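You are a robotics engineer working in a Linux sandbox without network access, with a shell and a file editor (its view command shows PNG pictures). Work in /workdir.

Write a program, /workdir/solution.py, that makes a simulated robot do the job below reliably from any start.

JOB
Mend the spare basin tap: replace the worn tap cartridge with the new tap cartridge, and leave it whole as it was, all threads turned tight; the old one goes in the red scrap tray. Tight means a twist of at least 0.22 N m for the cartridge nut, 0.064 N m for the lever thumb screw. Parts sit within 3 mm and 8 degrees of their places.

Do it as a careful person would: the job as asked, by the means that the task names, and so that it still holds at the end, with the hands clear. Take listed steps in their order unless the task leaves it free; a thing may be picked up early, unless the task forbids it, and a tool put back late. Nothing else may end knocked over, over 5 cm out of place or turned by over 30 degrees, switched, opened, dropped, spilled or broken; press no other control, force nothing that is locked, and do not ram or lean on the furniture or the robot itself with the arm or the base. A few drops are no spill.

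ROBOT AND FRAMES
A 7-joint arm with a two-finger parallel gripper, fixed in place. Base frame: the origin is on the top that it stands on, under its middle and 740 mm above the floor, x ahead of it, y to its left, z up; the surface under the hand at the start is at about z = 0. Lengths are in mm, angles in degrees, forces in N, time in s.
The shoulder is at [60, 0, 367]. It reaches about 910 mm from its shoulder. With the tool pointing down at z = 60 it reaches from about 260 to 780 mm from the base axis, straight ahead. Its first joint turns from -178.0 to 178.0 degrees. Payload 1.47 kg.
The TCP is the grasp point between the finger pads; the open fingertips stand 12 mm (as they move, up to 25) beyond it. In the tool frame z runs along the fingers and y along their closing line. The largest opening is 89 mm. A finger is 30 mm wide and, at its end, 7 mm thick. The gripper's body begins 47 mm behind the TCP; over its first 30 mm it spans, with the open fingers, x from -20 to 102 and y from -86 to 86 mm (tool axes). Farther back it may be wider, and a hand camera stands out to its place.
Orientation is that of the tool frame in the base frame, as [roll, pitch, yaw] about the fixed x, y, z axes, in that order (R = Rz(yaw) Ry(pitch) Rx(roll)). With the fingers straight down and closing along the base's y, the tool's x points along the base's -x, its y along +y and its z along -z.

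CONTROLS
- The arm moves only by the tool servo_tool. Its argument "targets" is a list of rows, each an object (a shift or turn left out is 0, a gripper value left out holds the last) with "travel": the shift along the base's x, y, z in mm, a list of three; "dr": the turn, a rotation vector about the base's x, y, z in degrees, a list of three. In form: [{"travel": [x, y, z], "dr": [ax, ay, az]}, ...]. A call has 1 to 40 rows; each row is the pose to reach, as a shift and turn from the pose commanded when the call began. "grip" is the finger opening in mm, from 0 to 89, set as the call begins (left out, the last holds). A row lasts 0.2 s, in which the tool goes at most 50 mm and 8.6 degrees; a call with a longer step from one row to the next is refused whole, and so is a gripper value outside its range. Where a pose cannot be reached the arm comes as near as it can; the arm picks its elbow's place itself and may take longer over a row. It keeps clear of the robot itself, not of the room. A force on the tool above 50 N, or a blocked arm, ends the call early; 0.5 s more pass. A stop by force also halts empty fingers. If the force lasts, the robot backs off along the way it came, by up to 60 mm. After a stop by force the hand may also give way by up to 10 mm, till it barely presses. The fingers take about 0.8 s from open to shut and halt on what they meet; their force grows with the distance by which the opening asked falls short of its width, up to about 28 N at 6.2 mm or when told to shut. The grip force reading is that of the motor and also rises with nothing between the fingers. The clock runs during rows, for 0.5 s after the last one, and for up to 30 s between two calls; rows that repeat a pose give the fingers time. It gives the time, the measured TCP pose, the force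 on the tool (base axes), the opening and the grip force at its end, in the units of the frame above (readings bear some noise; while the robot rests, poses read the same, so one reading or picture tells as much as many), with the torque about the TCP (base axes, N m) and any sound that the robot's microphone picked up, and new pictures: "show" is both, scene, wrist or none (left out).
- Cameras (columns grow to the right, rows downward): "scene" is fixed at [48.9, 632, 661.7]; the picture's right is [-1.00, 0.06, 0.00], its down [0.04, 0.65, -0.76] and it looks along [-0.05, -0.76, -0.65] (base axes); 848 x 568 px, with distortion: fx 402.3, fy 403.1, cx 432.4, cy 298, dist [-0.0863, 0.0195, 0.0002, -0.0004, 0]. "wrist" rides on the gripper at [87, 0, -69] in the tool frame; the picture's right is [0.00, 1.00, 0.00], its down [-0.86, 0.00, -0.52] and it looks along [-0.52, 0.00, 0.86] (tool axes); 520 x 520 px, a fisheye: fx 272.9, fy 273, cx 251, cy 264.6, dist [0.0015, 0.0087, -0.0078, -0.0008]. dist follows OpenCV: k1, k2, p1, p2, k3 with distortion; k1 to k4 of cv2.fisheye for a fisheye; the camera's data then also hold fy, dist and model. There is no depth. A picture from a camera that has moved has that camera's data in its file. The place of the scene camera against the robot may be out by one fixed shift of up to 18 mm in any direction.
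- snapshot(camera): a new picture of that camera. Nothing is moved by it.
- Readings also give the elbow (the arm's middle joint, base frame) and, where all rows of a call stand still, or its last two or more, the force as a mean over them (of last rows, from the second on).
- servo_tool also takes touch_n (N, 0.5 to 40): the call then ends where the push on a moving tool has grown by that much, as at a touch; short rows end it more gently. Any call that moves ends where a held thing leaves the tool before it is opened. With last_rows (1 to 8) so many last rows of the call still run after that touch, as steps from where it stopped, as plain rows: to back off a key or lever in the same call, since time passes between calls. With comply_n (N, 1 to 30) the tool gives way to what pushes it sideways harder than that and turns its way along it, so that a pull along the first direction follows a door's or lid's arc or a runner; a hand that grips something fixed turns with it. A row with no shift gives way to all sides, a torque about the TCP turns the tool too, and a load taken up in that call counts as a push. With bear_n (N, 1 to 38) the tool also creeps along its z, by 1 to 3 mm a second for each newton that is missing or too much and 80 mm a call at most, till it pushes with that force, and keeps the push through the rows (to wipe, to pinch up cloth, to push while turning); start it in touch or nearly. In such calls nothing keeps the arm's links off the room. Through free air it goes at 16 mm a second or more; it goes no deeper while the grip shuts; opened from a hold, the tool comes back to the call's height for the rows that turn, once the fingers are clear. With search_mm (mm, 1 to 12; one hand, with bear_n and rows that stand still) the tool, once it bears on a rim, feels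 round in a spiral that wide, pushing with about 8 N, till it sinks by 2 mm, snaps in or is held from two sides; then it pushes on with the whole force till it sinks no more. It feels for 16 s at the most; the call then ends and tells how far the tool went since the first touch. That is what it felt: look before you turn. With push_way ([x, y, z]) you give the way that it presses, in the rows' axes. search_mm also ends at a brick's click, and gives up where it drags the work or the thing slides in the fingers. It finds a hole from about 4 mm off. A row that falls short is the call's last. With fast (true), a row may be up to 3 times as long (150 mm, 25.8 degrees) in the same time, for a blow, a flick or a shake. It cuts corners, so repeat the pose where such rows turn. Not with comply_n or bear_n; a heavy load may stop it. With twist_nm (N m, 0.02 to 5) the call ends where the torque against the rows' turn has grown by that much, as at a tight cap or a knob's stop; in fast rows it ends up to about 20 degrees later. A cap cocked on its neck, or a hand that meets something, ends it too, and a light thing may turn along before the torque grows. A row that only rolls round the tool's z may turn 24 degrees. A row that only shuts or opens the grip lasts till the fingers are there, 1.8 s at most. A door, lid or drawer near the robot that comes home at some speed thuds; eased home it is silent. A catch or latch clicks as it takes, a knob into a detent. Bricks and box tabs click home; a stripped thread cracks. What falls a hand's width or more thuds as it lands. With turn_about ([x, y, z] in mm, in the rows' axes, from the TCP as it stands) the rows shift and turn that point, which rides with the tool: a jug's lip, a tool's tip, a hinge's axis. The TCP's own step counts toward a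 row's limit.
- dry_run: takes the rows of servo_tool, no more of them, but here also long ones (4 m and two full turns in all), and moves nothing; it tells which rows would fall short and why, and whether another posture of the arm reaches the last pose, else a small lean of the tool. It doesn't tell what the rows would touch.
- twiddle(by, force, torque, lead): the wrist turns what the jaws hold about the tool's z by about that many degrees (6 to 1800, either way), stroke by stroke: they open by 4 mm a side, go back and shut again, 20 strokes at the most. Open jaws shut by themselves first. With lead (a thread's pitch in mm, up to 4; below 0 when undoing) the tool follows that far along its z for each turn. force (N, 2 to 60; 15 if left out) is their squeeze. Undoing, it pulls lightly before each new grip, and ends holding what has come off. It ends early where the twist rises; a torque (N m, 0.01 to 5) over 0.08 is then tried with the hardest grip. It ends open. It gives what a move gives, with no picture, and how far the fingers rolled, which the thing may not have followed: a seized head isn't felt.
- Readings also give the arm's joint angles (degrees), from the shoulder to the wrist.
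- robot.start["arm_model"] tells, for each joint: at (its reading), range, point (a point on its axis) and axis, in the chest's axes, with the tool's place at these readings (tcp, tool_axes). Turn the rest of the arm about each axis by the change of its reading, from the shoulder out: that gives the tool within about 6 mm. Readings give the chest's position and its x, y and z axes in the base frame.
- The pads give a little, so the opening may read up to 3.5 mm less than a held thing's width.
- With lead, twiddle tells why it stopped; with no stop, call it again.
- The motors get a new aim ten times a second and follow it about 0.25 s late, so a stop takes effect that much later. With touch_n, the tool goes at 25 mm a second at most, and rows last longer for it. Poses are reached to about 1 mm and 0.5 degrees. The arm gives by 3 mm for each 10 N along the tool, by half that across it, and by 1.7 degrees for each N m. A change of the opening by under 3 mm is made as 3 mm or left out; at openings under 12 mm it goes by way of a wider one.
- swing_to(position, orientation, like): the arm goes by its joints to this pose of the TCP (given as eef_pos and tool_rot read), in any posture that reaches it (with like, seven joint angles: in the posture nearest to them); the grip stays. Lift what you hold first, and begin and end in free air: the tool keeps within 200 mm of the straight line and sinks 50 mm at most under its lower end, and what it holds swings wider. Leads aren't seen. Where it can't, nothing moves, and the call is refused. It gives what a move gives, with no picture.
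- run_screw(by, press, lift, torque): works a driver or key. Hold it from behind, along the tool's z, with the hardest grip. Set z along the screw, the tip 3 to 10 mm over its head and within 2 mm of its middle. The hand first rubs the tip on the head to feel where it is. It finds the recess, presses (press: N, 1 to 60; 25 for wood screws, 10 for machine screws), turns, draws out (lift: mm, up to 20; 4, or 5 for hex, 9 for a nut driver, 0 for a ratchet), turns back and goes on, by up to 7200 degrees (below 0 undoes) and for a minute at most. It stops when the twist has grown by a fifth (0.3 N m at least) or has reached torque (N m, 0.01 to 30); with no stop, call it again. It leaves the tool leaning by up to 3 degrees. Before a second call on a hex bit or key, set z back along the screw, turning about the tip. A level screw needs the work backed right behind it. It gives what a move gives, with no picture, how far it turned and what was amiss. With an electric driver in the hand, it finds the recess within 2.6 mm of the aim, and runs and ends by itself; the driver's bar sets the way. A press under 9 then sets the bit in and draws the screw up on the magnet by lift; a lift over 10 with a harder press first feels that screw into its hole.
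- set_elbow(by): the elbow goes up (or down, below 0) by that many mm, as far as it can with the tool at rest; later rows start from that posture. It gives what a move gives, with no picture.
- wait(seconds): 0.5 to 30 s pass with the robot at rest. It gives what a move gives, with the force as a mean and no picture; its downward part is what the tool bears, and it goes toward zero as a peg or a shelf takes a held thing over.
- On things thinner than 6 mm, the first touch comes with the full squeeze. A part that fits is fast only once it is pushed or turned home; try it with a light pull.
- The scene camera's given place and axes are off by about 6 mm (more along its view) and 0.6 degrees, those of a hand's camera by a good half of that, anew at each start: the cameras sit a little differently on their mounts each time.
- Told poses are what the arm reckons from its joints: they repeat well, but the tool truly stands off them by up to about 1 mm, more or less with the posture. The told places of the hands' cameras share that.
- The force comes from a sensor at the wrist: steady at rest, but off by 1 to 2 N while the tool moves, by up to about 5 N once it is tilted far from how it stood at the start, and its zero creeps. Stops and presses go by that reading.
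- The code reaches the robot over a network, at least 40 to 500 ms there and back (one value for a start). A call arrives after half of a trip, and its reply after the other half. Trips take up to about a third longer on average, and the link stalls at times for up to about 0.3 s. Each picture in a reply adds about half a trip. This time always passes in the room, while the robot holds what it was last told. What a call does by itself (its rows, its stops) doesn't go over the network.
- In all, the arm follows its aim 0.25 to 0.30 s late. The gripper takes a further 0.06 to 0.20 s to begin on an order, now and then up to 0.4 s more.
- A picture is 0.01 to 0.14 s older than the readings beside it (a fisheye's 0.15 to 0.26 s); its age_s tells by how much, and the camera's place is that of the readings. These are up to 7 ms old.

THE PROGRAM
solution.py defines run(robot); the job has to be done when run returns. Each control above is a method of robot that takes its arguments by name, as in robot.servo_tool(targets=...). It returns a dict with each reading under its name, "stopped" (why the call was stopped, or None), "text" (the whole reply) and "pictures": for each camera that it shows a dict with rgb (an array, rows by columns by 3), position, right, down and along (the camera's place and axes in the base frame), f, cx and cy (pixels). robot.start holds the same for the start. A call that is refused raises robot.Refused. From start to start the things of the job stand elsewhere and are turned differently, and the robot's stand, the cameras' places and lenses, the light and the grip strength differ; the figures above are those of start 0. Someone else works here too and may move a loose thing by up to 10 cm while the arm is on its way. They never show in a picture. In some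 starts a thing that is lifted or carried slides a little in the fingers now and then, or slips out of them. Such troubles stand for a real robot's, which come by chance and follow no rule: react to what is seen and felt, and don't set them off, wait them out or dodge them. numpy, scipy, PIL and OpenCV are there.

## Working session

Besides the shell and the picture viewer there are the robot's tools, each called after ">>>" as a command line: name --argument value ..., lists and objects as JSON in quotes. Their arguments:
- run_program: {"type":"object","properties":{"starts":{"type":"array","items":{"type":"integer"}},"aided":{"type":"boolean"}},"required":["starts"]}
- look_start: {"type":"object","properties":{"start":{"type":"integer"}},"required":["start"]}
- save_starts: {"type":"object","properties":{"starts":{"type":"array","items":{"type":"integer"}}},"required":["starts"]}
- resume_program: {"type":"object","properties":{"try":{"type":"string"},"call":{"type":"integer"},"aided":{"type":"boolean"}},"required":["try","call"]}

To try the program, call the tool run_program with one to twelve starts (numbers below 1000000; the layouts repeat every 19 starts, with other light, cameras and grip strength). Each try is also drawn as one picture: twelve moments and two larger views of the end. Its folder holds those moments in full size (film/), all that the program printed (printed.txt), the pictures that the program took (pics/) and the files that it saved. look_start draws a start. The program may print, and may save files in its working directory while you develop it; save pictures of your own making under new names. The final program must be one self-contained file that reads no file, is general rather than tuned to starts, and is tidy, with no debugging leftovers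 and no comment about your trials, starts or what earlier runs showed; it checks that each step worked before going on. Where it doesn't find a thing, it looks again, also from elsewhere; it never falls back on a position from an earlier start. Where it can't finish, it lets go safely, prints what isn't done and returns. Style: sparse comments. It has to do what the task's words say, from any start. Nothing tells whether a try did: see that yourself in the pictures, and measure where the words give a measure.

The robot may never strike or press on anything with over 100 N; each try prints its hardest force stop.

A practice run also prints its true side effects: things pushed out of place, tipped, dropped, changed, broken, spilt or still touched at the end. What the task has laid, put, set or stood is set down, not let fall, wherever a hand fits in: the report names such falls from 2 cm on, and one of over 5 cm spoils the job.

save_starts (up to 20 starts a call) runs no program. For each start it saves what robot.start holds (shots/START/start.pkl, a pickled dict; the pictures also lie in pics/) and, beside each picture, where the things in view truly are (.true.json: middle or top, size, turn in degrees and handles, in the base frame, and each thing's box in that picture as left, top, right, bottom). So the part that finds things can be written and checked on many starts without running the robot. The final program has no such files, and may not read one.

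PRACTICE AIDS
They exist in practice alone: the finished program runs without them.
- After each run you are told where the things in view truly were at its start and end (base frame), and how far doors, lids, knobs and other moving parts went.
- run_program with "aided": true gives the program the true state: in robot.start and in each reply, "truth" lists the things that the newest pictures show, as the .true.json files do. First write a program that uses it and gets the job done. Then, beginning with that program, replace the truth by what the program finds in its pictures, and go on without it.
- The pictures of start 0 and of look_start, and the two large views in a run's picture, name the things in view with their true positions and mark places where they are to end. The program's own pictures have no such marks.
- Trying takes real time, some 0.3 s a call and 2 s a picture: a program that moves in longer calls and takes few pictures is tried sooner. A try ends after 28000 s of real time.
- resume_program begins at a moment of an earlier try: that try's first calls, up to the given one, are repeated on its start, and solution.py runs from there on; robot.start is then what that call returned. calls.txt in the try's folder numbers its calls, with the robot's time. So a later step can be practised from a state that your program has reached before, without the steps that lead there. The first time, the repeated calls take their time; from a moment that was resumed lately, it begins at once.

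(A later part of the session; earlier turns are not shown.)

```bash
cd /workdir/dev; cat shape.py find.py parts.py
```

```text
Pose = namedtuple('Pose', 'place rot')


def circle(radius, z, y=0.):
    """Points of a level circle, each with its tangent."""
    a = np.linspace(0, 2 * np.pi, max(int(radius * 1.8), 8), endpoint=False)
    return np.c_[radius * np.cos(a), y + radius * np.sin(a), z + 0 * a, -np.sin(a), np.cos(a), 0 * a]


def segment(a, b):
    n = max(int(np.linalg.norm(b - a) / 3), 2)
    return np.c_[a + np.outer((np.arange(n) + 0.5) / n, b - a), np.tile(unit(b - a), (n, 1))]


class Shape:
    """A turned body, given by the (radius, height) corners of its outside and how deep it is hollow from below."""

    def __init__(self, section, hollow=0, blade=None, dots=()):
        corners = np.array(section + [(section[-1][0], hollow), (section[0][0], hollow)])
        mask = cv2.fillPoly(np.zeros((300, 120), np.uint8), [np.int32(corners * 4 + (0, 4))], 1)
        self.mask = cv2.erode(mask, np.ones((3, 3)))
        self.walls = [(r, low, high) for (r, low), (s, high) in zip(section, section[1:]) if r == s and high > low]
        lines = [circle(r, z) for r, z in section if r] + [circle(*dot) for dot in dots]
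        self.blade = blade and np.array(blade, float)
        if blade:
            root, tip = (self.blade[i] + [(0, 8, 0), (0, -8, 0)] for i in (0, 1))
            lines += [segment(root[0], tip[0]), segment(root[1], tip[1]), segment(*tip)]
        self.lines = np.vstack(lines)
        self.middle = UP * section[-1][1] / 2
        self.balls = [(UP * (low + high) / 2, np.hypot(r, (high - low) / 2)) for r, low, high in self.walls]
        self.balls += [(p, 11) for p in np.linspace(*self.blade, 5)] if blade else []

    def points(self, pose):
        return pose.place + pose.rot.apply(self.lines[:, :3])

    def centre(self, pose):
        return pose.place + pose.rot.apply(self.middle)

    def edges(self, eye):
        """The edges and outlines that show from a point in the body's own axes: points and tangents."""
        lines = [self.lines]
        for radius, low, high in self.walls:
            half = np.degrees(np.arccos(min(radius / (np.hypot(*eye[:2]) + 1e-6), 1)))
            if half > 30:
                sides = radius * way(bearing(eye) + half), radius * way(bearing(eye) - half)
                lines += [segment(at(side, low), at(side, high)) for side in sides]
        lines = np.vstack(lines)
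        rays = lines[:, None, :3] + np.arange(1, 46, 1.2)[:, None] * unit(eye - lines[:, :3])[:, None]
        rows = np.clip(rays[..., 2] * 4 + 4.5, 0, 299).astype(int)
        cols = np.clip(np.hypot(rays[..., 0], rays[..., 1]) * 4 + 0.5, 0, 119).astype(int)
        shown = lines[~self.mask[rows, cols].any(1)]
        return shown[:, :3], shown[:, 3:]

    def resting(self, rot, point):
        """The pose with this turn in which the body's middle is over a point and its lowest edge level with it."""
        return Pose(at(point - rot.apply(self.middle), point[2] - rot.apply(self.lines[:, :3])[:, 2].min()), rot)


def agreement(views, shape, pose, shifts=np.zeros((1, 3)), gap=1.):
    """How much of the body's edges the pictures bear out, for each shift of the pose."""
    total, matrix = 0., pose.rot.as_matrix()
    for view in views:
        points, tangents = shape.edges((view.origin - pose.place) @ matrix)
        points = pose.place + points @ matrix.T
        px = view.project(points)
        along = view.project(points + tangents @ matrix.T) - px
        weight = np.linalg.norm(along, axis=1)
        along = gap * unit(along)
        across = along[:, ::-1] * (1, -1)
        slope = view.project(points + np.eye(3)[:, None]) - px
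        px = px + np.tensordot(shifts, slope, 1)
        step, grain = (np.linalg.norm(view.sample(px + d) - view.sample(px - d), axis=-1) for d in (across, along))
        step = np.maximum(step - grain, 0)
        total = total + ((step / (step + 0.2) - 0.25) * view.sees(px)) @ weight / (weight.max() + 1e-9)
    return total / len(views)


def grid(reach, step, heights=(0,)):
    a = np.arange(-reach, reach + 1e-6, step)
    return np.array([(x, y, z) for x in a for y in a for z in heights], float)


def slide(views, shape, pose, shifts, gap):
    scores = agreement(views, shape, pose, shifts, gap)
    return scores.max(), Pose(pose.place + shifts[scores.argmax()], pose.rot)


def refine(views, shape, pose, free=True):
    """Climbs to the best pose nearby; unless free, the body only slides and turns on its level."""
    axes = np.eye(3) if free else UP[None][:shape.blade is not None]
    for step, angle, gap in ((1., 6., 1.5), (0.7, 3., 1.2), (0.35, 1.2, 1.), (0.2, 0.5, 1.)):
        shifts = grid(2 * step, step, (-step, 0, step) if free else (0,))
        best = slide(views, shape, pose, shifts, gap)
        for axis in np.tile(axes, (2, 1)):
            pose = best[1]
            for sign in (1, -1):
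                rot = Rot.from_rotvec(sign * angle * axis, degrees=True) * pose.rot
                turned = Pose(shape.centre(pose) - rot.apply(shape.middle), rot)
                best = max(best, slide(views, shape, turned, shifts, gap), key=first)
        pose = best[1]
    return best


def quality(views, shape, pose):
    """About 0.4 where the pictures clearly show the body in that pose, and 0.1 or less where they show none."""
    counts = [len(shape.edges(pose.rot.inv().apply(view.origin - pose.place))[0]) for view in views]
    return agreement(views, shape, pose)[0] / np.mean(counts)


def blueness(log, mat):
    return np.clip((min(warmth(mat) - 0.52, -0.15) - warmth(log)) / 0.3 + 0.5, 0, 1)


def redness(log, mat):
    return np.clip(((log - mat) @ np.float32([1, -1, 0]) - 0.3) / 0.3, 0, 1)


def blobs(mask, points, res):
    """Points of each patch of a mask, the largest first, with its area."""
    mask = cv2.morphologyEx(mask.astype(np.uint8), cv2.MORPH_OPEN, np.ones((2, 2), np.uint8))
    count, label, stats, _ = cv2.connectedComponentsWithStats(mask)
    order = sorted(range(1, count), key=lambda i: -stats[i, 4])
    return [(points[label == i], stats[i, 4] * res * res) for i in order[:6]]


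def cover(view, solid, px):
    """How far a convex solid covers each of the pixels (0 to 1)."""
    hull = cv2.convexHull(view.project(solid).astype(np.float32))[:, 0].astype(float)
    side = np.roll(hull, -1, 0) - hull
    normal = side[:, ::-1] * (1, -1) / (np.linalg.norm(side, axis=1)[:, None] + 1e-9)
    return np.clip(0.5 - (px @ normal.T - (hull * normal).sum(1)).max(1) / 2.5, 0, 1)


def box(x, y, z):
    return np.array([(a, b, c) for a in x for b in y for c in z], float)


def drum(radius, low, high):
    return np.vstack([circle(radius, low), circle(radius, high)])[:, :3]


BARREL, RIB, STEM = drum(12.5, 0, 38), box((11, 15.7), (-3, 3), (12, 31)), box((-5, 5), (-5, 5), (38, 65))


def fit_cartridge(views, mats, place):
    """Place and rib direction of the standing blue cartridge, and how well its shape agrees (0 to 1)."""
    data = []
    for view, mat in zip(views, mats):
        x, y, w, h = cv2.boundingRect(view.project(drum(26, 0, 45) + place).astype(np.float32))
        px = np.mgrid[x:x + w, y:y + h].reshape(2, -1).T.astype(float)
        px = px[view.sees(px)]
        data.append((view, px, blueness(view.sample(px), mat)))

    def misfit(x):
        out = []
        for view, px, blue in data:
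            barrel, rib, stem = (cover(view, turn(x[2]).apply(s) + at(x, place[2]), px) for s in (def box(x, y, z):
    return np.array([(a, b, c) for a in x for b in y for c in z], float)


def drum(radius, low, high):
    return np.vstack([circle(radius, low), circle(radius, high)])[:, :3]


BARREL, RIB, STEM))
            out.append(np.maximum(barrel, rib) * (1 - stem) - blue)
        return np.concatenate(out)

    def cost(x):
        return (misfit(x) ** 2).sum()

    def refine(x):
        return minimize(cost, x, method='Nelder-Mead', options=dict(
            xatol=0.1, fatol=0.1, initial_simplex=x + np.vstack([np.zeros(3), np.diag([2., 2., 10.])]))).x

    x = refine(np.r_[place[:2], 0.])
    x = refine(min((np.r_[x[:2], a] for a in range(0, 360, 10)), key=cost))
    x = min((refine(x + (0, 0, a)) for a in (0, 90, 180, 270)), key=cost)
    return at(x, place[2]), x[2], 1 - cost(x) / (sum((blue ** 2).sum() for _, _, blue in data) + 1)


@dataclass(eq=False)
class Part:
    name: str
    shape: Shape
    lies: tuple  # roll and pitch of each way it may come to rest
    width: float  # between the pads
    seat: float  # height of its foot when fitted
    hold: float  # TCP over its foot
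    top: float  # over its foot, where the fingertips press on it
    free: float  # over its seat: clear of the tap,
    entered: float  # on its way in,
    rests: float  # and all the way in, but not yet fastened
    pitch: float = 0.
    tight: float = 0.  # N m


ROUND = ((0, 0), (0, 90), (0, 180))
CARTRIDGE = Shape([(0, 0), (12.5, 0), (12.5, 38), (5.8, 38), (5.8, 65), (0, 65)])
SCREW = Part('thumb screw', Shape([(0, 0), (1.8, 0), (1.8, 6), (10.8, 6), (10.8, 19.5), (0, 20)]), ROUND + ((0, 30),),
             width=22, seat=162, hold=33, top=20, free=10, entered=4.8, rests=4.8, pitch=1., tight=0.09)
LEVER = Part('lever', Shape([(8, 0), (21, 0), (21, 21), (3.5, 21)], hollow=13,
                            blade=[(22, 0, 16.5), (83, 0, 28)], dots=[(2.6, 21, 15), (2.6, 21, -15)]),
             ((0, 0), (180, -5), (90, 9), (-90, 9), (0, 88)),
             width=42, seat=147, hold=27, top=21, free=17, entered=8, rests=3)
DOME = Part('dome', Shape([(22.3, 0), (24, 0), (24, 34), (21, 39), (9, 39)], hollow=35), ROUND,
            width=48, seat=107, hold=33, top=39, free=34, entered=13, rests=3.5)
NUT = Part('cartridge nut', Shape([(17.7, 0), (20.5, 0), (20.5, 25), (9, 25)], hollow=23), ROUND,
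           width=41, seat=112, hold=29, top=25, free=31, entered=12, rests=5.5, pitch=1.5, tight=0.27)
WORN, NEW = (Part(age + ' cartridge', CARTRIDGE, ROUND[:2], width=10, seat=95, hold=69, top=38, free=28, entered=16,
                  rests=2) for age in ('worn', 'new'))


def attitudes(part, lies):
    for roll, pitch in lies:
        plain = part is not LEVER and pitch % 180 == 0
        for yaw in range(0, 1 if plain else 360, 10 if part is LEVER else 15):
            yield Rot.from_euler('xyz', (roll, pitch, yaw), degrees=True)


def fit_pose(views, part, point, reach, lies=None):
    """Score and pose of a part that lies within reach of a point on the surface under it."""
    shifts = grid(reach, 2., (-1.,))
    found = sorted((slide(views, part.shape, part.shape.resting(rot, point), shifts, 2.)
                    for rot in attitudes(part, lies or part.lies)), key=first)
    return max((refine(views, part.shape, pose) for _, pose in found[-5:]), key=first)


def changed_spots(before, after, centre, yaw, half):
    """Places on a level where two pictures from one pose differ, each with how much."""
    res = 2.
    (points, old, ok), (_, new, also) = (view.plan(centre, yaw, half, res) for view in (before, after))
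    old, new = (log - cv2.GaussianBlur(log, (0, 0), 36 / res) for log in (old, new))
    near = np.ones((3, 3))
    change = np.maximum(new - cv2.dilate(old, near), cv2.erode(old, near) - new).max(-1)
    change = cv2.GaussianBlur(np.clip(change - 0.08, 0, 0.6) * (ok & also), (0, 0), 10 / res)
    peaks = (change == cv2.dilate(change, np.ones((21, 21)))) & (change > 0.02)
    return list(zip(change[peaks], points[peaks]))
```

```bash
cd /workdir/dev; cat bench.py job.py
```

```text
class Slab(namedtuple('Slab', 'middle yaw half')):
    """A level rectangle; yaw is its long way."""

    def holds(self, points, margin=0.):
        local = (points - self.middle) @ turn(self.yaw).as_matrix()
        return (np.abs(local[..., :2]) < np.subtract(self.half, margin)).all(-1)

    def rim(self, z, radius):
        a, b = np.subtract(self.half, radius)
        local = [(x, y, 0) for x in np.linspace(-a, a, 12) for y in (-b, b)]
        local += [(x, y, 0) for x in (-a, a) for y in np.linspace(-b, b, 10)[1:-1]]
        return [(*p, radius) for p in at(self.middle, z - radius) + turn(self.yaw).apply(local)]


def hand_boxes(opening):
    """Fingertips, fingers, body, camera and wrist as boxes in the tool's axes."""
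    w = opening / 2
    return np.array([[(-15, w, 0), (15, w + 8, FINGERTIP)], [(-15, -w - 8, 0), (15, -w, FINGERTIP)],
                     [(-15, w, -47), (15, w + 20, 0)], [(-15, -w - 20, -47), (15, -w, 0)],
                     [(-27, -w - 43, -85), (27, w + 43, -47)], [(20, -20, -130), (102, 20, -50)],
                     [(-58, -20, -130), (0, 20, -85)], [(-45, -55, -330), (45, 55, -85)]])


def corners(boxes):
    return np.vstack([box(*b.T) for b in boxes])


class Bench:
    """Where things are. A part in `loose` is off the tap; its pose is None while it is held or astray."""

    def __init__(self):
        self.board = self.plate = self.tray = self.axis = None
        self.loose, self.blocked = {NEW: None}, []

    front = property(lambda self: self.plate.yaw + 90)
    facing = property(lambda self: self.plate.yaw + 270)

    def floor(self, points):
        z = np.zeros(points.shape[:-1])
        for slab, level in ((self.board, BOARD_Z), (self.plate, PLATE_Z), (self.tray, TRAY_Z)):
            z = np.where(slab.holds(points), level, z) if slab else z
        return z

    def seated(self, part):
        return Pose(at(self.axis, part.seat), turn(self.front))

    def things(self, but=None):
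        """The tap and the parts as balls (x, y, z, radius)."""
        balls = [(*at(self.axis, z), 27) for z in range(35, 100, 12)]
        balls += [(*at(self.axis + r * way(self.front), 74), 16) for r in range(30, 101, 10)]
        for part in (SCREW, LEVER, DOME, NUT, WORN, NEW):
            pose = self.loose.get(part, self.seated(part))
            if pose and part is not but:
                balls += [(*(pose.place + pose.rot.apply(p)), radius) for p, radius in part.shape.balls]
        return np.array(balls)

    def room(self, places, rot, boxes, but):
        """The least gap to other things, and to the leaflet behind the board, with the TCP at each of the places."""
        rims = self.plate.rim(PLATE_Z, 6) + (self.tray.rim(TRAY_RIM, 6) if self.tray else [])
        balls = np.vstack([self.things(but)] + rims + self.blocked)
        local = (balls[:, :3] - places[:, None]) @ rot.as_matrix()
        gaps = [(np.linalg.norm(local - np.clip(local, *b), axis=-1) - balls[:, 3]).min(1) for b in boxes]
        points = places[:, None] + rot.apply(corners(boxes))
        back = (points - self.board.middle) @ way(self.board.yaw + 90) + BOARD_HALF[1] + 20 + 0.3 * points[..., 2]
        return np.min(gaps + [back.min(1)], 0)

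    def free_places(self, part, grip, lean, opening):
        """Hand places and yaws that set a held part down on the board, the best first."""
        spots = self.board.middle + turn(self.board.yaw).apply(box(range(-380, 381, 10), range(-70, 101, 10), [0]))
        spots = spots[(apart(spots, self.axis) > 135) & (np.abs(apart(spots, 0 * UP) - 540) < 200)]
        own = part.shape.points(grip)
        boxes = np.concatenate([hand_boxes(opening), [(own.min(0), own.max(0))]])
        options = []
        for swing in range(-180, 180, 30):
            yaw, rot = self.facing + swing, attitude(self.facing + swing, lean)
            places = spots - rot.apply(part.shape.centre(grip))
            places[:, 2] = BOARD_Z - rot.apply(np.vstack([own, corners(boxes[:-1])]))[:, 2].min()
            room = self.room(places, rot, boxes, part)
            flat = (self.floor(places[:, None] + rot.apply(corners(boxes[-1:]))) == BOARD_Z).all(1)
            value = (8 * np.minimum(room, 15) + 2 * np.minimum(room, 25) - 0.3 * apart(spots, self.axis)
                     - 0.5 * np.maximum(apart(spots, 0 * UP) - 700, 0) - 1e4 * ((room < 4) | ~flat))
            best = value.argmax()
            options.append((value[best] - abs(swing) * (0.1 if lean else 1), places[best], yaw))
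        return [(place, yaw) for value, place, yaw in sorted(options, key=first, reverse=True) if value > -5e3]

    def grips(self, part, pose):
        """Ways to take a part as it lies and turn it toward upright: hand place, yaw, lean, and the lean after."""
        shape, axis, lying = part.shape, pose.rot.apply(UP), tilt(pose.rot)
        radius, low, high = max(shape.walls)
        wall = pose.place + np.outer(np.arange(low + 0.5, high), axis)
        boxes, points = hand_boxes(2 * radius + 18), shape.points(pose)
        nose = pose.rot.apply((1, 0, 0)) if part is LEVER else axis
        if part is LEVER:
            yaws = bearing(pose.rot.apply((0, 1, 0))) + np.array([90, 270])
        else:
            yaws = bearing(axis) + np.array([0, 180]) if 10 < lying < 170 else self.facing + np.arange(0, 360, 30)
        stages = () if part is WORN else (0, 57) if part is LEVER else [pitch for _, pitch in part.lies]
        options = []
        for yaw in yaws:
            signed = bearing((axis[2], axis @ way(yaw)))
            turns = {(round(wrap(s * stage - signed)), stage) for stage in stages for s in (1, -1) if stage < lying - 10}
            offsets = turn(yaw).apply(box(range(-30, 31, 2), [0], range(-10, 60, 1)))
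            for lean in range(-40, 66, 5):
                rot, places = attitude(yaw, lean), wall.mean(0) + offsets
                ends = places[:, None] + rot.apply(corners(boxes))
                local = (wall - places[:, None]) @ rot.as_matrix()
                depth = np.minimum(15 - np.abs(local[..., 0]), FINGERTIP - 1 - local[..., 2])
                value = 4 * np.minimum(np.clip(depth / 5, 0, 1).sum(1), 12) - 0.3 * np.abs(local[..., 0].mean(1))
                ok = (value > 12) & ((ends[..., 2] - self.floor(ends)).min(1) > 1) & (local[..., 2].min(1) > -5)
                if not ok.any():
                    continue
                places, value = places[ok], value[ok] + 0.2 * offsets[ok, 2]
                room = self.room(places, rot, boxes, part)
                value += 6 * np.minimum(room, 5) - 1e4 * (room < -2) - 0.2 * abs(lean) - 3 * strain(yaw, pose.place)
                value += 10 * (nose @ way(yaw) < 0) - 0.01 * abs(wrap(yaw - self.facing))
                for by, stage in turns | {(0, lying)}:
                    if not -55 <= lean + by <= 80:
                        continue
                    up = (attitude(yaw, lean + by) * rot.inv()).inv().apply(UP)
                    lowest = (points @ up).min()
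                    fall = np.maximum(lowest + 1 - places @ up - (rot.apply(corners(boxes)) @ up).min(), 0)
                    sinks = shape.centre(pose) @ up - lowest - shape.middle[2]
                    allowed = (fall <= (25 if stage == 57 else 0)) & ((by == 0) | (sinks < 20))
                    worth = value + (60 + 0.3 * (lying - stage)) * (by != 0) - 0.2 * abs(lean + by) - fall - 1e4 * ~allowed
                    options.append((worth.max(), places[worth.argmax()], yaw, lean, lean + by))
        return [option[1:] for option in sorted(options, key=first, reverse=True) if option[0] > -5e3]


class Job:
    def __init__(self, robot):
        self.robot, self.hand, self.bench = robot, Hand(robot), Bench()
        self.mount, self.offset = np.zeros(6), np.zeros(3)
        self.overviews, self.errors = [], {}
        self.held = None  # the part, its pose in the tool's axes, and the lean that sets it down
        self.done = []

    # Looking

    def look(self):
        return View(self.robot.snapshot(camera='wrist')['pictures']['wrist'], self.mount)

    def travel(self, place, yaw=None, z=CARRY, lean=0., **args):
        hand = self.hand
        if hand.p[2] < z - 1:
            hand.move(at(hand.p, z), hold=0)
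        yaw = heading(self.bench.facing if yaw is None else yaw, place)
        if not hand.move(at(place, z), yaw, lean, step=48, **args):
            raise Trouble('the arm did not get there')

    def look_from(self, place, yaw, z=CARRY):
        place = within_reach(place, z)
        if self.hand.p[2] < CARRY - 1:
            self.hand.move(at(self.hand.p, CARRY), hold=0)
        self.hand.move(place, bearing(place) - 180 + np.clip(wrap(yaw + 180 - bearing(place)), -160, 160), 0., step=48)
        return self.look()

    def mat(self, view):
        _, log, ok = view.plan(self.bench.board.middle, self.bench.board.yaw, (400, 140), 8)
        return np.median(log[ok], 0)

    def locate_board(self):
        score, middle, yaw = max((find_board(View(p)) for p in self.robot.start['pictures'].values()), key=first)
        for sector in (0, 45, 90, 0, -45, -90):
            if score > 0.45:
                front = yaw + 90 if way(yaw + 90) @ middle > 0 else yaw - 90
                view = self.look_from(middle, front + 270, 380)
                score, middle, yaw = find_board(view)
                if score > 0.45:
                    self.bench.board = Slab(at(middle, BOARD_Z), front - 90 + wrap(yaw + 90 - front, 180), BOARD_HALF)
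                    return view
            score, middle, yaw = find_board(self.look_from(520 * way(sector), sector - 180, 420))
        raise Trouble('the board with the tap is not in sight')

    def locate_tap(self):
        """Looks at the tap from all sides, which also gives the camera's true mount."""
        bench = self.bench
        views, self.overviews = [self.locate_board()], []
        middle, front = find_plate(views[0], bench.board.middle, bench.board.yaw + 90)
        for side, z in ((0, 240), (270, 240), (180, 330), (90, 240), (180, CARRY)):
            station = middle - AXIS_BEHIND_MIDDLE * way(front), front + side, z
            views.append(self.look_from(*station))
            self.overviews.append((station, views[-1]))
        middle, front, share, mount = fit_plate(views, middle, front)
        if share < 0.3:
            raise Trouble("the tap's plate is not clearly seen")

        def likeness(front):
            axis = middle - AXIS_BEHIND_MIDDLE * way(front)
            return sum(slide(views, part.shape, Pose(at(axis, part.seat), turn(front)), grid(4, 1), 1.5)[0]
                       for part in (SCREW, LEVER))

        self.mount, front = mount, max((front, front + 180), key=likeness)
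        bench.plate, bench.axis = Slab(middle, front - 90, PLATE_HALF), middle - AXIS_BEHIND_MIDDLE * way(front)
        for view in views:
            self.note_loose_things(view)

    def note_loose_things(self, view):
        """Takes the places of the red tray and of the blue cartridge from a picture, where it shows them."""
        bench, mat = self.bench, self.mat(view)
        points, log, ok = view.plan(at(bench.board.middle, 30), bench.board.yaw, (470, 200), 2)
        tap = cover(view, drum(27, 20, 182) + bench.axis, view.project(points).reshape(-1, 2)).reshape(ok.shape)
        ok &= (apart(points, bench.axis) > 50) & (tap < 0.5)
        for patch, area in blobs((redness(log, mat) > 0.5) & ok, points, 2)[:1]:
            (x, y), size, angle = cv2.minAreaRect(patch[:, :2].astype(np.float32))
            if area > 6000 and min(size) > 80 and 100 < max(size) < 135:
                bench.tray = Slab(np.array([x, y, 0.]), angle if size[0] > size[1] else angle + 90, TRAY_HALF)
        for patch, area in blobs((blueness(log, mat) > 0.5) & ok, points, 2)[:1]:
            if area > 250 and NEW in bench.loose and not self.hand.load:
                bench.loose[NEW] = Pose(at(patch.mean(0), BOARD_Z), turn(0))

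    def over_tap(self, yaw=None, **args):
        """Goes over the tap and sees where it stands now."""
        bench = self.bench
        for attempt in range(6):
            self.travel(bench.axis, yaw, z=CARRY + 10 * attempt, **args)
            view = self.look()
            middle, front, share, _ = fit_plate([view], bench.plate.middle, bench.front, self.mount)
            if share < 0.4:
                middle, front = find_plate(view, bench.board.middle, bench.front)
                middle, front, share, _ = fit_plate([view], middle, front, self.mount)
            if share >= 0.4:
                before, bench.plate = bench.axis, Slab(middle, front - 90, PLATE_HALF)
                bench.axis = middle - AXIS_BEHIND_MIDDLE * way(front) + self.offset
                if apart(bench.axis, before) < 4:
                    self.note_loose_things(view)
                    return view
        raise Trouble('the tap is not clearly seen')

    def sight(self, part, pose):
        """The pose of a part seen standing near the given one, from just over it, or None."""
        views = [self.look()]
        pose = refine(views, part.shape, slide(views, part.shape, pose, grid(10, 1), 1.5)[1], free=False)[1]
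        leaning = part is SCREW and tilt(fit_pose(views, part, pose.place, 10, ((0, 0), (0, 30)))[1].rot) > 12
        return pose if quality(views, part.shape, pose) > 0.08 and not leaning else None

    def inspect(self, part, point):
        """Looks from three sides at a part that lies about a point: how well it is seen, and its pose."""
        shape, z = part.shape, CARRY + 30 * (point[2] > TRAY_RIM)
        views = [self.look_from(point, bearing(point) - 180 + side, z) for side in (-120, 0, 120)]
        pose = fit_pose(views, part, point, 26)[1]
        seen = quality(views, shape, pose)
        points = shape.points(pose)
        gap = (points[:, 2] - self.bench.floor(points)).min()
        pose = Pose(pose.place - UP * gap * (gap < 6), pose.rot)
        for rest in (pitch for _, pitch in part.lies if part is not LEVER and abs(pitch - tilt(pose.rot)) < 7):
            rot = Rot.from_euler('yz', (rest, bearing(pose.rot.apply(UP))), degrees=True)
            pose = shape.resting(rot, at(shape.centre(pose), shape.points(pose)[:, 2].min()))
        return seen, pose

    def search(self, part):
        """Compares the board with how it looked at first, and gives the likely places of a part that is astray."""
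        bench, views, spots = self.bench, [], []
        for station, before in self.overviews[:4]:
            views.append(self.look_from(*station))
            self.note_loose_things(views[-1])
            balls = bench.things(part)
            level = at(bench.board.middle, BOARD_Z) + part.shape.middle
            for change, spot in changed_spots(before, views[-1], level, bench.board.yaw, (480, 220)):
                ray = unit(spot - views[-1].origin)
                if (np.linalg.norm(np.cross(ray, balls[:, :3] - spot), axis=1) > balls[:, 3] + 4).all():
                    spots.append((change, at(spot, bench.floor(spot))))
        distinct = []
        for _, spot in sorted(spots, key=first, reverse=True):
            if len(distinct) < 6 and all(apart(spot, other) > 20 for other in distinct):
                distinct.append(spot)
        found = sorted((fit_pose(views, part, spot, 20) for spot in distinct), key=first, reverse=True)
        return [at(point, bench.floor(point)) for point in (part.shape.centre(pose) for _, pose in found[:3])]

    # Feeling

    def feel_top(self, part, start=12.):
        """Lowers the fingertips onto a part on the tap and tells how far it lies over its seat."""
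        hand, z = self.hand, part.seat + part.top + FINGERTIP
        hand.move(at(self.bench.axis, max(z + start, hand.p[2])), hold=0)
        hand.move(at(self.bench.axis, z + start), grip=15 if part.width < 30 else 20, hold=3)
        return hand.pos[2] - z if hand.touch(z - 5, 2.5, 2) else -np.inf

    def centre_on_tap(self):
        """Finds the tap's height and axis by feel, at the thumb screw."""
        hand, bench = self.hand, self.bench
        self.over_tap(grip=15)
        over = self.feel_top(SCREW)
        if abs(over) > 3.5:
            raise Trouble('the thumb screw is not where it was seen')
        hand.rise += over
        hand.sync()
        hand.move(hand.p + 10 * UP, grip=40, hold=3)
        axis = bench.axis.copy()
        for yaw in (bench.facing - 90, bench.facing):
            for _ in range(3):
                hand.move(at(axis, SCREW.seat + SCREW.hold), heading(yaw, axis), step=8, spin=20, fast=True)
                if not hand.clasp(SCREW.width):
                    raise Trouble('the thumb screw is not between the fingers')
                shift = (hand.pos - axis) @ way(yaw + 90)
                axis += shift * way(yaw + 90)
                hand.release(SCREW.width)
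                if abs(shift) < 0.8:
                    break
        self.offset, bench.axis = self.offset + axis - bench.axis, axis

    def find_tap(self):
        self.locate_tap()
        self.centre_on_tap()

    # Taking and putting down

    def take_up(self, part, pose=None, lean=0.):
        """Notes that the fingers hold a part; without a pose, in the usual upright grip."""
        hand = self.hand
        pose = pose or Pose(hand.p - part.hold * UP, turn(hand.yaw + 180))
        back = attitude(hand.yaw, hand.lean).inv()
        self.held = part, Pose(back.apply(pose.place - hand.p), back * pose.rot), lean
        self.bench.loose[part], hand.load = None, hand.opening

    def lower_and_clasp(self, z, width):
        hand = self.hand
        hand.move(at(hand.p, min(z + 45, hand.p[2])), hold=0)
        if hand.touch(z, 4, 5):
            hand.move(hand.p + UP)
        if hand.p[2] > z + 5 or not hand.clasp(width):
            hand.release(width)
            raise Trouble('it is not between the fingers')

    def lift(self):
        if not self.hand.move(self.hand.p + 20 * UP, step=4, touch_n=14, hold=0):
            self.hand.release(self.hand.load)
            raise Trouble('it is stuck')

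    def put_down(self, floor):
        """Lowers the held part till it touches, lets go and backs away from it."""
        hand, (part, grip, _) = self.hand, self.held
        rot, width = attitude(hand.yaw, hand.lean), hand.load
        z = floor - rot.apply(np.vstack([part.shape.points(grip), corners(hand_boxes(width))]))[:, 2].min()
        hand.move(at(hand.p, z + 60), hold=0)
        if hand.touch(z + 14, 3, 5):
            self.bench.blocked.append((*at(hand.p, floor + 10), 35))
            raise Trouble('something is in the way')
        if not hand.touch(z - 10, 2, 2.5):
            raise Trouble('there is nothing to set it on')
        pose = part.shape.resting(rot * grip.rot, at(hand.pos + rot.apply(part.shape.centre(grip)), floor))
        hand.release(width)
        self.bench.loose[part] = pose
        hand.move(hand.p - rot.apply(UP) * (90 if abs(hand.lean) > 40 else 55), step=20)
        return pose

    def park(self):
        hand, (part, grip, lean) = self.hand, self.held
        if hand.p[2] < CARRY - 1:
            hand.move(at(hand.p, CARRY), step=15, hold=0)
        options = self.bench.free_places(part, grip, lean, hand.load + 18)
        place, yaw = next((option for option in options if not lean or hand.reaches(*option, lean)), (None, None))
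        if place is None:
            raise Trouble('there is no free place for it on the board')
        self.travel(place, yaw, lean=lean)
        pose = self.put_down(BOARD_Z)
        if tilt(pose.rot) < 10 and part.width > 10:
            pose = Pose(at(pose.place, BOARD_Z), turn(bearing(pose.rot.apply((1, 0, 0)))))
            self.travel(pose.place, self.yaw_for(part, pose), BOARD_Z + part.hold + 55)
            seen = self.sight(part, pose)
            if seen and apart(seen.place, pose.place) < 8:
                self.bench.loose[part] = seen
                if not lean:
                    self.errors.setdefault(part, turn(-hand.yaw).apply(seen.place - pose.place))

    def yaw_for(self, part, pose):
        return bearing(pose.rot.apply((-1, 0, 0))) if part is LEVER else self.hand.yaw

    def true_place(self, seen, yaw):
        """Takes off the error that showed on parts that the hand had just put down."""
        return seen - turn(yaw).apply(np.median(list(self.errors.values()) or [np.zeros(3)], 0))
```

```bash
cd /workdir/dev; cat old/job.py; cat old/x1.py; cat dbg.py
```

```text
# width: between the pads; seat: height of the foot when fitted; hold: TCP over the foot; pitch: of its thread
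Part = namedtuple('Part', 'name width seat height hold pitch outline')
SCREW = Part('thumb screw', 22, 162, 20, 33, 1.0, ring(10.7, 20))
LEVER = Part('lever', 42, 147, 21, 27, 0, np.vstack(
    [ring(21, 21), ring(3.5, 21, 10), ring(2.6, 21, 8, y=15), ring(2.6, 21, 8, y=-15),
     line((26, 8, 18.5), (80, 8, 28.5), 10, (0, 1, 0)), line((26, -8, 18.5), (80, -8, 28.5), 10, (0, 1, 0)),
     line((84, -6, 29), (84, 6, 29), 4, (1, 0, 0))]))
DOME = Part('dome', 48, 107, 39, 33, 0, np.vstack([ring(21, 39), ring(9, 39, 24)]))
NUT = Part('cartridge nut', 41, 112, 25, 29, 1.5, np.vstack([ring(20.5, 25), ring(9, 25, 24)]))
WORN = Part('worn cartridge', 10, 95, 65, 69, 0, None)
NEW = Part('new cartridge', 10, 95, 65, 69, 0, None)

PECKS = [(0, 0), (1.5, 0), (-1.5, 0), (3, 0), (-3, 0), (.8, 1.4), (-.8, -1.4), (.8, -1.4), (-.8, 1.4), (4.5, 0), (-4.5, 0), (2.3, 1.4), (-2.3, -1.4), (2.3, -1.4), (-2.3, 1.4)]
CARRY = 220.
FINGERTIP = 25.2
AXIS_BEHIND_MIDDLE = 25.


class Job:
    def __init__(self, robot):
        self.robot, self.hand = robot, Hand(robot)
        self.mount = np.zeros(6)
        self.offset, self.dz = np.zeros(3), 0.
        self.parked, self.errors = {}, []
        self.tray = self.cartridge = None

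    # Looking

    def look(self, camera='wrist'):
        pic = self.robot.snapshot(camera=camera)['pictures'][camera]
        return View(pic, self.mount if camera == 'wrist' else np.zeros(6))

    def mat(self, view):
        _, log, ok = view.plan(self.board, self.board_front - 90, (400, 140), 8)
        return np.median(log[ok], 0)

    def travel(self, place, yaw=None, z=CARRY, **args):
        hand = self.hand
        if hand.p[2] < z - 1:
            hand.move(at(hand.p, z), hold=0)
        yaw = hand.heading(self.facing if yaw is None else yaw, place)
        if not hand.move(at(place, z), yaw, step=48, **args):
            raise Trouble('stopped on the way: ' + hand.stopped)

    def locate_board(self):
        hand = self.hand
        score, middle, yaw = max((find_board(View(p)) for p in self.robot.start['pictures'].values()),
                                 key=lambda found: found[0])
        for sector in (0, 45, 90, 0, -45, -90):
            if score > 0.45:
                front = yaw + 90 if way(yaw + 90) @ middle > 0 else yaw - 90
                self.travel(middle, front + 270, z=380)
                view = self.look()
                score, self.board, yaw = find_board(view)
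                if score > 0.45:
                    self.board[2] = BOARD_Z
                    self.board_front = front + wrap(yaw + 90 - front, 180)
                    return view
            self.travel(520 * way(sector), sector - 180, z=420)
            score, middle, yaw = find_board(self.look())
        raise Trouble('the board with the tap is not in sight')

    def locate_tap(self):
        """Looks at the tap from all sides, which also gives the camera's true mount."""
        hand = self.hand
        views = [self.locate_board()]
        middle, front = find_plate(views[0], self.board, self.board_front)
        for side, z in ((0, 240), (270, 240), (180, 330), (90, 240), (180, CARRY)):
            hand.move(at(middle - AXIS_BEHIND_MIDDLE * way(front), z), hand.heading(front + side, middle))
            views.append(self.look())
        self.plate, front, share, self.mount = fit_plate(views, middle, front)
        if share < 0.3:
            raise Trouble("the tap's plate is not clearly seen")

        def likeness(front):
            axis = at(self.plate - AXIS_BEHIND_MIDDLE * way(front), 0)
            return np.mean([fit_outline(v, part.outline, at(axis, part.seat), front, 4)[2]
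                            for v in views for part in (SCREW, LEVER)])

        self.front = max((front, front + 180), key=likeness)
        self.facing = self.front + 180
        self.axis = self.plate - AXIS_BEHIND_MIDDLE * way(self.front)
        for view in views:
            self.note_loose_things(view)

    def note_loose_things(self, view):
        mat = self.mat(view)
        points, log, ok = view.plan(at(self.board, 30), self.board_front - 90, (440, 175), 2)
        ok &= np.linalg.norm(points - at(self.axis, 30), axis=-1) > 50
        ok &= cover(view, drum(27, 20, 182) + self.axis, view.project(points).reshape(-1, 2)).reshape(ok.shape) < .5
        for patch, area in blobs((redness(log, mat) > 0.5) & ok, points, 2)[:1]:
            if area > 7500:
                (x, y), size, angle = cv2.minAreaRect(patch[:, :2].astype(np.float32))
                self.tray = (np.array([x, y, 0.]), angle if size[0] > size[1] else angle + 90)
        for patch, area in blobs((blueness(log, mat) > 0.5) & ok, points, 2)[:1]:
            if area > 250:
                self.cartridge = at(patch.mean(0), BOARD_Z)

    def over_tap(self, yaw=None, **args):
        """Goes over the tap and sees where it stands now."""
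        for attempt in range(4):
            self.travel(self.axis, yaw, z=CARRY + 40 * max(attempt - 1, 0), **args)
            view = self.look()
            plate, front, share, _ = fit_plate([view], self.plate, self.front, self.mount)
            if share < 0.4:
                plate, front = find_plate(view, self.board, self.front)
                plate, front, share, _ = fit_plate([view], plate, front, self.mount)
            if share < 0.4:
                continue
            axis = plate - AXIS_BEHIND_MIDDLE * way(front) + self.offset
            moved = np.linalg.norm(axis - self.axis)
            self.plate, self.front, self.facing, self.axis = plate, front, front + 180, axis
            if moved < 5:
                return view
        raise Trouble('the tap is not where it can be seen')

    # Feeling

    def grip(self, opening):
        self.hand.move(grip=opening, hold=0)

    def clasp(self, part):
        self.grip(0)
        return abs(self.hand.opening - part.width) < 3.5

    def release(self, part):
        self.grip(part.width + 18)

    def touch(self, z, force=2.5, step=3.):
        """Goes straight down toward z and tells whether it met something."""
        return not self.hand.move(at(self.hand.p, z), step=step, touch_n=force, hold=0)

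    def feel_top(self, part, force=2.5):
        """How far the top of a part on the tap lies over its place."""
        hand, z = self.hand, part.seat + part.height + FINGERTIP + self.dz
        if part.width == 10:
            z -= 27
        hand.move(at(self.axis, max(z + 12, hand.p[2])), hold=0)
        hand.move(at(self.axis, z + 12), hand.heading(self.facing, self.axis), grip=14 if part is SCREW else 20, hold=3)
        met = self.touch(z - 5, force, 2)
        over = hand.pos[2] - z
        hand.move(at(self.axis, z + 12), hold=0)
        return over if met else -np.inf

    def centre_on_tap(self):
        """Finds the tap's height and axis by feel, at the thumb screw."""
        hand = self.hand
        self.over_tap(grip=14)
        over = self.feel_top(SCREW)
        if abs(over) > 3.5:
            raise Trouble('the thumb screw is not where it was seen')
        self.dz = over
        axis, z = self.axis.copy(), SCREW.seat + SCREW.hold + self.dz
        hand.move(grip=40, hold=3)
        for yaw in (self.facing - 90, self.facing):
            for _ in range(3):
                hand.move(at(axis, z), hand.heading(yaw, axis), step=8, spin=20, fast=True)
                if not self.clasp(SCREW):
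                    raise Trouble('the thumb screw is not between the fingers')
                shift = (hand.pos - axis) @ way(yaw + 90)
                axis += shift * way(yaw + 90)
                self.release(SCREW)
                if abs(shift) < 0.8:
                    break
        self.offset, self.axis = axis - self.axis, axis

    # The board

    def footprint(self, part, place, yaw):
        """Discs (x, y, radius) that a part and the open fingers cover; yaw is the hand's."""
        reach = part.width / 2 + 12
        discs = [(place, max(part.width / 2, 13))] + [(place + s * reach * way(yaw + 90), 17) for s in (1, -1)]
        if part is LEVER:
            discs += [(place - r * way(yaw), 12) for r in (35, 55, 75)]
        return np.array([(p[0], p[1], r) for p, r in discs])

    def obstacles(self, but=None):
        discs = [self.footprint(part, *where) for part, where in self.parked.values() if part is not but]
        if self.cartridge is not None and but is not NEW:
            discs.append([(*self.cartridge[:2], 32)])
        if self.tray is not None and but is not NEW:
            middle, yaw = self.tray
            discs.append([(*(middle + a * way(yaw) + b * way(yaw + 90))[:2], 28) for a in (-35, 0, 35) for b in (-25, 25)])
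        return np.vstack(discs + [[(0, 0, 0)]])

    def room(self, part, place, yaw, obstacles):
        """The least gap that the fingers and the hand keep from other things."""
        own = self.footprint(part, place, yaw)
        gaps = np.linalg.norm(own[:, None, :2] - obstacles[:, :2], axis=-1) - own[:, 2:] - obstacles[:, 2]
        tap = turn(-yaw).apply([at(self.axis + r * way(self.front) - place, 0) for r in (0, 50, 105)])
        body = np.hypot(np.maximum(np.abs(tap[:, 0] + 33) - 77, 0), np.maximum(np.abs(tap[:, 1]) - 86, 0)) - (26, 15, 15)
        corners = place + turn(yaw).apply([(x, y, 0) for x in (-110, 30) for y in (-86, 86)])
        back = ((corners - self.board) @ way(self.board_front)).min() + BOARD_HALF[1] + 30
        return min(gaps.min(), body.min(), back)

    def free_place(self, part):
        yaw, obstacles = self.facing, self.obstacles(part)
        best = (-np.inf, None)
        for a in np.arange(-380, 381, 10):
            for b in np.arange(-120, 60 if part is LEVER else 121, 10):
                place = self.board + a * way(self.board_front - 90) + b * way(self.board_front)
                distance, reach = np.linalg.norm(place - self.axis), np.linalg.norm(place)
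                if distance > 125 and 340 < reach < 745:
                    room = self.room(part, place, yaw, obstacles)
                    value = 8 * min(room, 15) + 2 * min(room, 25) - 0.3 * distance - 0.5 * max(reach - 700, 0)
                    if room > 4 and value > best[0]:
                        best = (value, place)
        if best[1] is None:
            raise Trouble('no free place on the board for the ' + part.name)
        return best[1]

    def sight(self, part, place, yaw, reach=8.):
        """A standing part's place and the hand's yaw for it, or None; the hand is over it."""
        found, front, score = fit_outline(self.look(), part.outline, place, yaw + 180, reach, 8 * (part is LEVER))
        return (found, front - 180) if score > 0.4 else None

    def put_down(self, part, floor):
        """Lowers the held part till it stands, and lets go."""
        hand, z = self.hand, floor + part.hold + self.dz
        if not hand.move(at(hand.p, z + 25), hold=0) or not self.touch(z - 6, 2, 2.5):
            raise Trouble('the %s was not set down' % part.name)
        place = at(hand.pos, floor)
        self.release(part)
        hand.move(at(hand.p, z + 55), step=20)
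        return place

    def park(self, part):
        place = self.free_place(part)
        self.travel(place)
        place = self.put_down(part, BOARD_Z)
        self.parked[part.name] = (part, (place, self.hand.yaw))
        seen = self.sight(part, place, self.hand.yaw)
        if seen:
            self.errors.append(turn(-self.hand.yaw).apply(seen[0] - place))

    def true_place(self, seen, yaw):
        return seen - turn(yaw).apply(np.median(self.errors or [np.zeros(3)], 0))

    def take(self, part, place, yaw):
        hand, z = self.hand, BOARD_Z + part.hold + self.dz
        hand.move(at(place, hand.p[2]), hand.heading(yaw, place), hold=0)
        hand.move(at(place, z + 35), hold=0)
        if self.touch(z, 4, 5) or not self.clasp(part):
            self.release(part)
            return False
        hand.move(at(place, z + 20), step=10, hold=0)
        return True

    def fetch(self, part):
        place, yaw = self.parked[part.name][1]
        self.travel(place, yaw, grip=part.width + 18, hold=0)
        self.hand.move(at(place, BOARD_Z + part.hold + self.dz + 55))
        seen = self.sight(part, place, yaw)
        if not seen or not self.take(part, self.true_place(seen[0], yaw), seen[1]):
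            raise Trouble('the %s was not picked up' % part.name)
        del self.parked[part.name]

    def fetch_cartridge(self):
        """Takes the new cartridge by its stem; gives the hand's yaw against the rib."""
        hand = self.hand

        def comfort(yaw):
            return (min(self.room(NEW, place, yaw, np.zeros((1, 3))), 25) - 0.05 * abs(wrap(yaw - self.facing))
                    - max(abs(wrap(yaw + 180 - bearing(place))) - 140, 0))

        self.note_loose_things(self.look())
        place = self.cartridge
        first = max(np.arange(0, 360, 15), key=lambda y: min(comfort(y), comfort(y + 90)))
        views = []
        for yaw in (first, first + 90):
            if not views:
                self.travel(place, yaw, grip=30, hold=0)
            hand.move(at(place, 140), hand.heading(yaw, place))
            views.append(self.look())
        place, rib, match = fit_cartridge(views, [self.mat(v) for v in views], place)
        if match < 0.75:
            raise Trouble('the new cartridge is not clearly seen')
        yaw = max(rib + np.arange(4) * 90, key=comfort)
        hand.move(at(place, 130), hand.heading(yaw, place))
        view = self.look()
        place = fit_cartridge([view], [self.mat(view)], place)[0]
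        if not self.take(NEW, self.true_place(place, yaw), yaw):
            raise Trouble('the new cartridge was not picked up')
        self.cartridge = None
        return yaw - rib

    def scrap(self):
        self.travel(self.tray[0])
        self.note_loose_things(self.look())
        self.travel(self.tray[0], hold=0)
        self.put_down(WORN, BOARD_Z + 4)

    # The tap

    def hold_on_tap(self, part):
        self.note_loose_things(self.over_tap(grip=part.width + 18))
        z = part.seat + part.hold + self.dz
        self.hand.move(at(self.axis, z + 30), hand_yaw(self), hold=0)
        if self.touch(z, 4, 5):
            raise Trouble('the hand met something at the ' + part.name)

    def pull_off(self, part):
        self.hold_on_tap(part)
        if not self.clasp(part):
            raise Trouble('the %s is not between the fingers' % part.name)
        if not self.hand.move(self.hand.p + 14 * UP, step=2, touch_n=14, hold=0):
            raise Trouble('the %s does not come off' % part.name)
        self.hand.move(at(self.hand.p, 200), step=8, hold=0)

    def unscrew(self, part):
        hand = self.hand
        self.hold_on_tap(part)
        z, middle = hand.p[2], bearing(self.axis) - 180
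        for _ in range(9):
            hand.move(at(self.axis, z), middle - 140, spin=24, fast=True, hold=0)
            if not self.clasp(part):
                break
            z += part.pitch * 280 / 360
            hand.move(at(self.axis, z), middle + 140, spin=24, fast=True, hold=0)
            if hand.move(at(self.axis, z + 7), step=2, touch_n=3, hold=0) and abs(hand.opening - part.width) < 3.5:
                hand.move(at(self.axis, 205), step=8, hold=0)
                return
            hand.move(at(self.axis, z), grip=part.width + 14, hold=0)
            z = min(z, part.seat + part.hold + self.dz + 4 * part.pitch)
        raise Trouble('the %s does not come off its thread' % part.name)

    def lower_on(self, part, yaw, rest):
        """Lowers the held part over the tap till it rests no more than `rest` over its seat."""
        hand = self.hand
        self.over_tap(self.facing + yaw)
        yaw, z = hand.heading(self.facing + yaw, self.axis), part.seat + part.hold + self.dz
        clear = {NEW.name: 119, SCREW.name: 168}.get(part.name, 160) + part.hold + self.dz + 6
        for dx, dy in PECKS:
            place = self.axis + dx * way(yaw) + dy * way(yaw + 90)
            hand.move(at(place, clear), yaw)
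            self.touch(z - 4, 3, 3)
            print('PECK', part.name, dx, dy, hand.pos[2] - z)
            if hand.pos[2] - z < rest:
                return True
            clear = hand.pos[2] + 5
            hand.move(at(hand.p, clear), hold=0)
        return False

    def screw_on(self, part, torque):
        hand = self.hand
        for _ in range(8):
            hand.do('twiddle', by=720, force=20, lead=part.pitch, torque=torque)
            hand.sync()
            if hand.stopped:
                break
        print('SCREWED', part.name, hand.pos[2] - part.seat - part.hold - self.dz)
        self.explore_torque(part, torque)

    def explore_torque(self, part, torque):
        hand = self.hand
        hand.move(at(self.axis, hand.p[2]))
        if not self.clasp(part): raise Trouble('lost')
        m0 = hand.last['moment'][2]
        for i in range(8):
            hand.move(yaw=hand.yaw - 1.0)
            if abs(hand.last['moment'][2] - m0) > torque * 1.15:
                break
        self.release(part)

    def mend(self):
        hand = self.hand
        self.locate_tap()
        self.centre_on_tap()
        self.unscrew(SCREW); self.park(SCREW)
        self.pull_off(LEVER); self.park(LEVER)
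        self.pull_off(DOME); self.park(DOME)
        self.unscrew(NUT); self.park(NUT)
        self.pull_off(WORN); self.scrap()
        self.travel(self.tray[0])
        yaw = self.fetch_cartridge()
        if not self.lower_on(NEW, yaw - 180, 2): raise Trouble('new')
        self.release(NEW); print('TOP', self.feel_top(NEW, 8))
        self.fetch(NUT)
        if not self.lower_on(NUT, 0, 9): raise Trouble('nut')
        self.screw_on(NUT, 0.3); print('TOP', self.feel_top(NUT))
        self.fetch(DOME)
        if not self.lower_on(DOME, 0, 3): raise Trouble('dome')
        self.release(DOME); print('TOP', self.feel_top(DOME, 6))
        self.fetch(LEVER)
        if not self.lower_on(LEVER, 0, 9): raise Trouble('lever')
        for i in range(12):
            hand.move(hand.p - 1.5 * UP)
            if hand.force[2] > 22: break
        hand.move(hand.pos)
        self.release(LEVER); print('TOP', self.feel_top(LEVER, 6))
        self.fetch(SCREW)
        if not self.lower_on(SCREW, 0, 5): raise Trouble('screw')
        self.screw_on(SCREW, 0.09); print('TOP', self.feel_top(SCREW))
        self.over_tap(grip=60)


def hand_yaw(job):
    return job.hand.heading(job.facing, job.axis)


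def run(robot):
    job = Job(robot)
    try:
        job.mend()
    except Trouble as trouble:
        print('Not done:', trouble)


def press(self, part, variant, forces):
    hand = self.hand
    z = part.seat + part.height + FINGERTIP + self.dz
    hand.move(at(self.axis, z + 12), hold=0)
    hand.move(grip=20, hold=3)
    self.touch(z - 5, 2, 2)
    for f in forces:
        args = dict(bear_n=f)
        if variant % 2: args['comply_n'] = 1.5
        hand.do('servo_tool', targets=[{}] * 6, **args)
        hand.sync()
        print('PRESS', part.name, f, hand.pos[2] - z, hand.force)
    hand.move(at(self.axis, z + 12), hold=0)
    print('TOP', part.name, self.feel_top(part))

def experiment(self):
    hand = self.hand
    variant = int(abs(self.robot.start['pictures']['scene']['position'][0]) * 10) % 4
    print('VARIANT', variant)
    self.locate_tap()
    self.centre_on_tap()
    self.unscrew(SCREW); self.park(SCREW)
    print('TOP0 lever', self.feel_top(LEVER) if self.over_tap() else 0)
    self.pull_off(LEVER); self.park(LEVER)
    print('TOP0 dome', self.feel_top(DOME) if self.over_tap() else 0)
    self.pull_off(DOME)
    for part, rest in ((DOME, 3), (LEVER, 3)):
        if part is LEVER: self.fetch(LEVER)
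        if not self.lower_on(part, 0, rest): raise Trouble('lower')
        if variant >= 2:
            for f in (6, 10, 14):
                hand.do('servo_tool', targets=[{}] * 5, bear_n=f, **({'comply_n': 1.5} if variant % 2 else {})); hand.sync()
                print('HELD', part.name, f, hand.pos[2] - part.seat - part.hold - self.dz, hand.force)
        self.release(part)
        print('TOP', part.name, self.feel_top(part))
        press(self, part, variant, (8, 14, 20, 26, 32))
    self.fetch(SCREW)
    if not self.lower_on(SCREW, 0, 5): raise Trouble('screw')
    for i in range(12):
        hand.do('twiddle', by=120, force=20, lead=1.0, torque=0.09); hand.sync()
        stop = hand.stopped
        self.look()
        if stop: break
    self.explore_torque(SCREW, 0.09)
    print('TOP', self.feel_top(SCREW))
    self.over_tap(grip=60)
Job.mend = experiment


import pickle, sys, traceback
np.set_printoptions(precision=2, suppress=True)
_n = [0]
import builtins
def print(*a):
    with open('log.txt', 'a') as f: builtins.print(*a, file=f)
    if a and str(a[0]).startswith(('Not done', 'Done')): builtins.print(*a)
def _short(r):
    return [l for l in r['text'].split('\n') if not l.startswith(('chest','elbow','joint','t:','eef','tool_rot','wrist_f','moment','opening','grasp_f','stopped','mean force','stops so far'))]
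def _who():
    f = sys._getframe(2); names = []
    while f and len(names) < 3:
        if f.f_code.co_name not in ('move', 'do', '_do', 'run', 'mend', '_run', 'wrapped', '<module>') and f.f_code.co_filename == _who.__code__.co_filename: names.append(f.f_code.co_name)
        f = f.f_back
    return '<'.join(names)
def _do(self, name, **args):
    r = self.last = getattr(self.robot, name)(**args); _n[0] += 1
    extra = {k: v for k, v in args.items() if k != 'targets'}
    print(f"#{_n[0]} {_who()} {name if name != 'servo_tool' else ''}{extra or ''} t{r['t']} p{r['eef_pos']} r{r['tool_rot']} F{r['wrist_force']} M{r['moment']} op{r['opening']}/{r['grasp_force']} j7 {r['joint angles'][6]} {(r['stopped'] or '').replace('the force on the tool changed by as much as was asked','touch').split('; the commanded')[0][:110]} {_short(r) or ''}")
    return r
Hand.do = _do
def _look(self, camera='wrist'):
    r = self.robot.snapshot(camera=camera); _n[0] += 1
    T = {t['name']: t for t in r.get('truth', [])}
    print(f'#{_n[0]} look {_who()}', '; '.join(f"{k.replace('tap ','').replace('cartridge','c').replace('lever thumb ','')} {[round(c,1) for c in t['centre']]} y{t['yaw']:.0f} t{t['tilt']}".replace('.0','').replace(', ',',') for k, t in T.items() if 'centre' in t and not any(w in k for w in ('board', 'leaflet', 'shirt'))))
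    pickle.dump(dict(pic=r['pictures'][camera], p=self.hand.pos, rot=self.hand.last['tool_rot'], truth=T, opening=self.hand.opening, mount=self.mount, who=_who(),
                     state={k: getattr(self, k, None) for k in ('board', 'board_front', 'axis', 'front', 'dz')}), open(f'v{_n[0]:03d}.pkl', 'wb'))
    return View(r['pictures'][camera], self.mount if camera == 'wrist' else np.zeros(6))
Job.look = _look
def _trace(name, show=lambda r: r):
    fn = globals()[name]
    def wrapped(*a, **k):
        r = fn(*a, **k); print('   =', name, show(r)); return r
    globals()[name] = wrapped
def _trace_m(name, show):
    fn = getattr(Job, name)
    def wrapped(self, *a, **k):
        r = fn(self, *a, **k); print('   ==', name, show(self, r)); return r
    setattr(Job, name, wrapped)
_trace('find_board'); _trace('find_plate'); _trace('fit_plate', lambda r: r[:3]); _trace('fit_cartridge')
_trace_m('locate_tap', lambda s, r: (s.axis, s.front, s.mount[:3], np.degrees(s.mount[3:]), s.tray, s.cartridge))
_trace_m('centre_on_tap', lambda s, r: (s.axis, s.offset, s.dz))
_trace_m('sight', lambda s, r: (r, s.errors))
_trace_m('over_tap', lambda s, r: (s.axis, s.front))
_trace_m('feel_top', lambda s, r: r)

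def _checkpoint(name):
    fn = getattr(Job, name)
    def wrapped(self, *a, **k):
        st = {k: v for k, v in self.__dict__.items() if k not in ('robot', 'hand')}
        st['parked'] = {k: v[1] for k, v in self.parked.items()}
        pickle.dump((st, self.hand.p, self.hand.yaw), open(f'state{_n[0]:03d}.pkl', 'wb'))
        print('CHECKPOINT', name, _n[0], [getattr(x, 'name', x) for x in a])
        return fn(self, *a, **k)
    setattr(Job, name, wrapped)
for _name in ('fetch', 'fetch_cartridge', 'lower_on', 'screw_on'): _checkpoint(_name)
```

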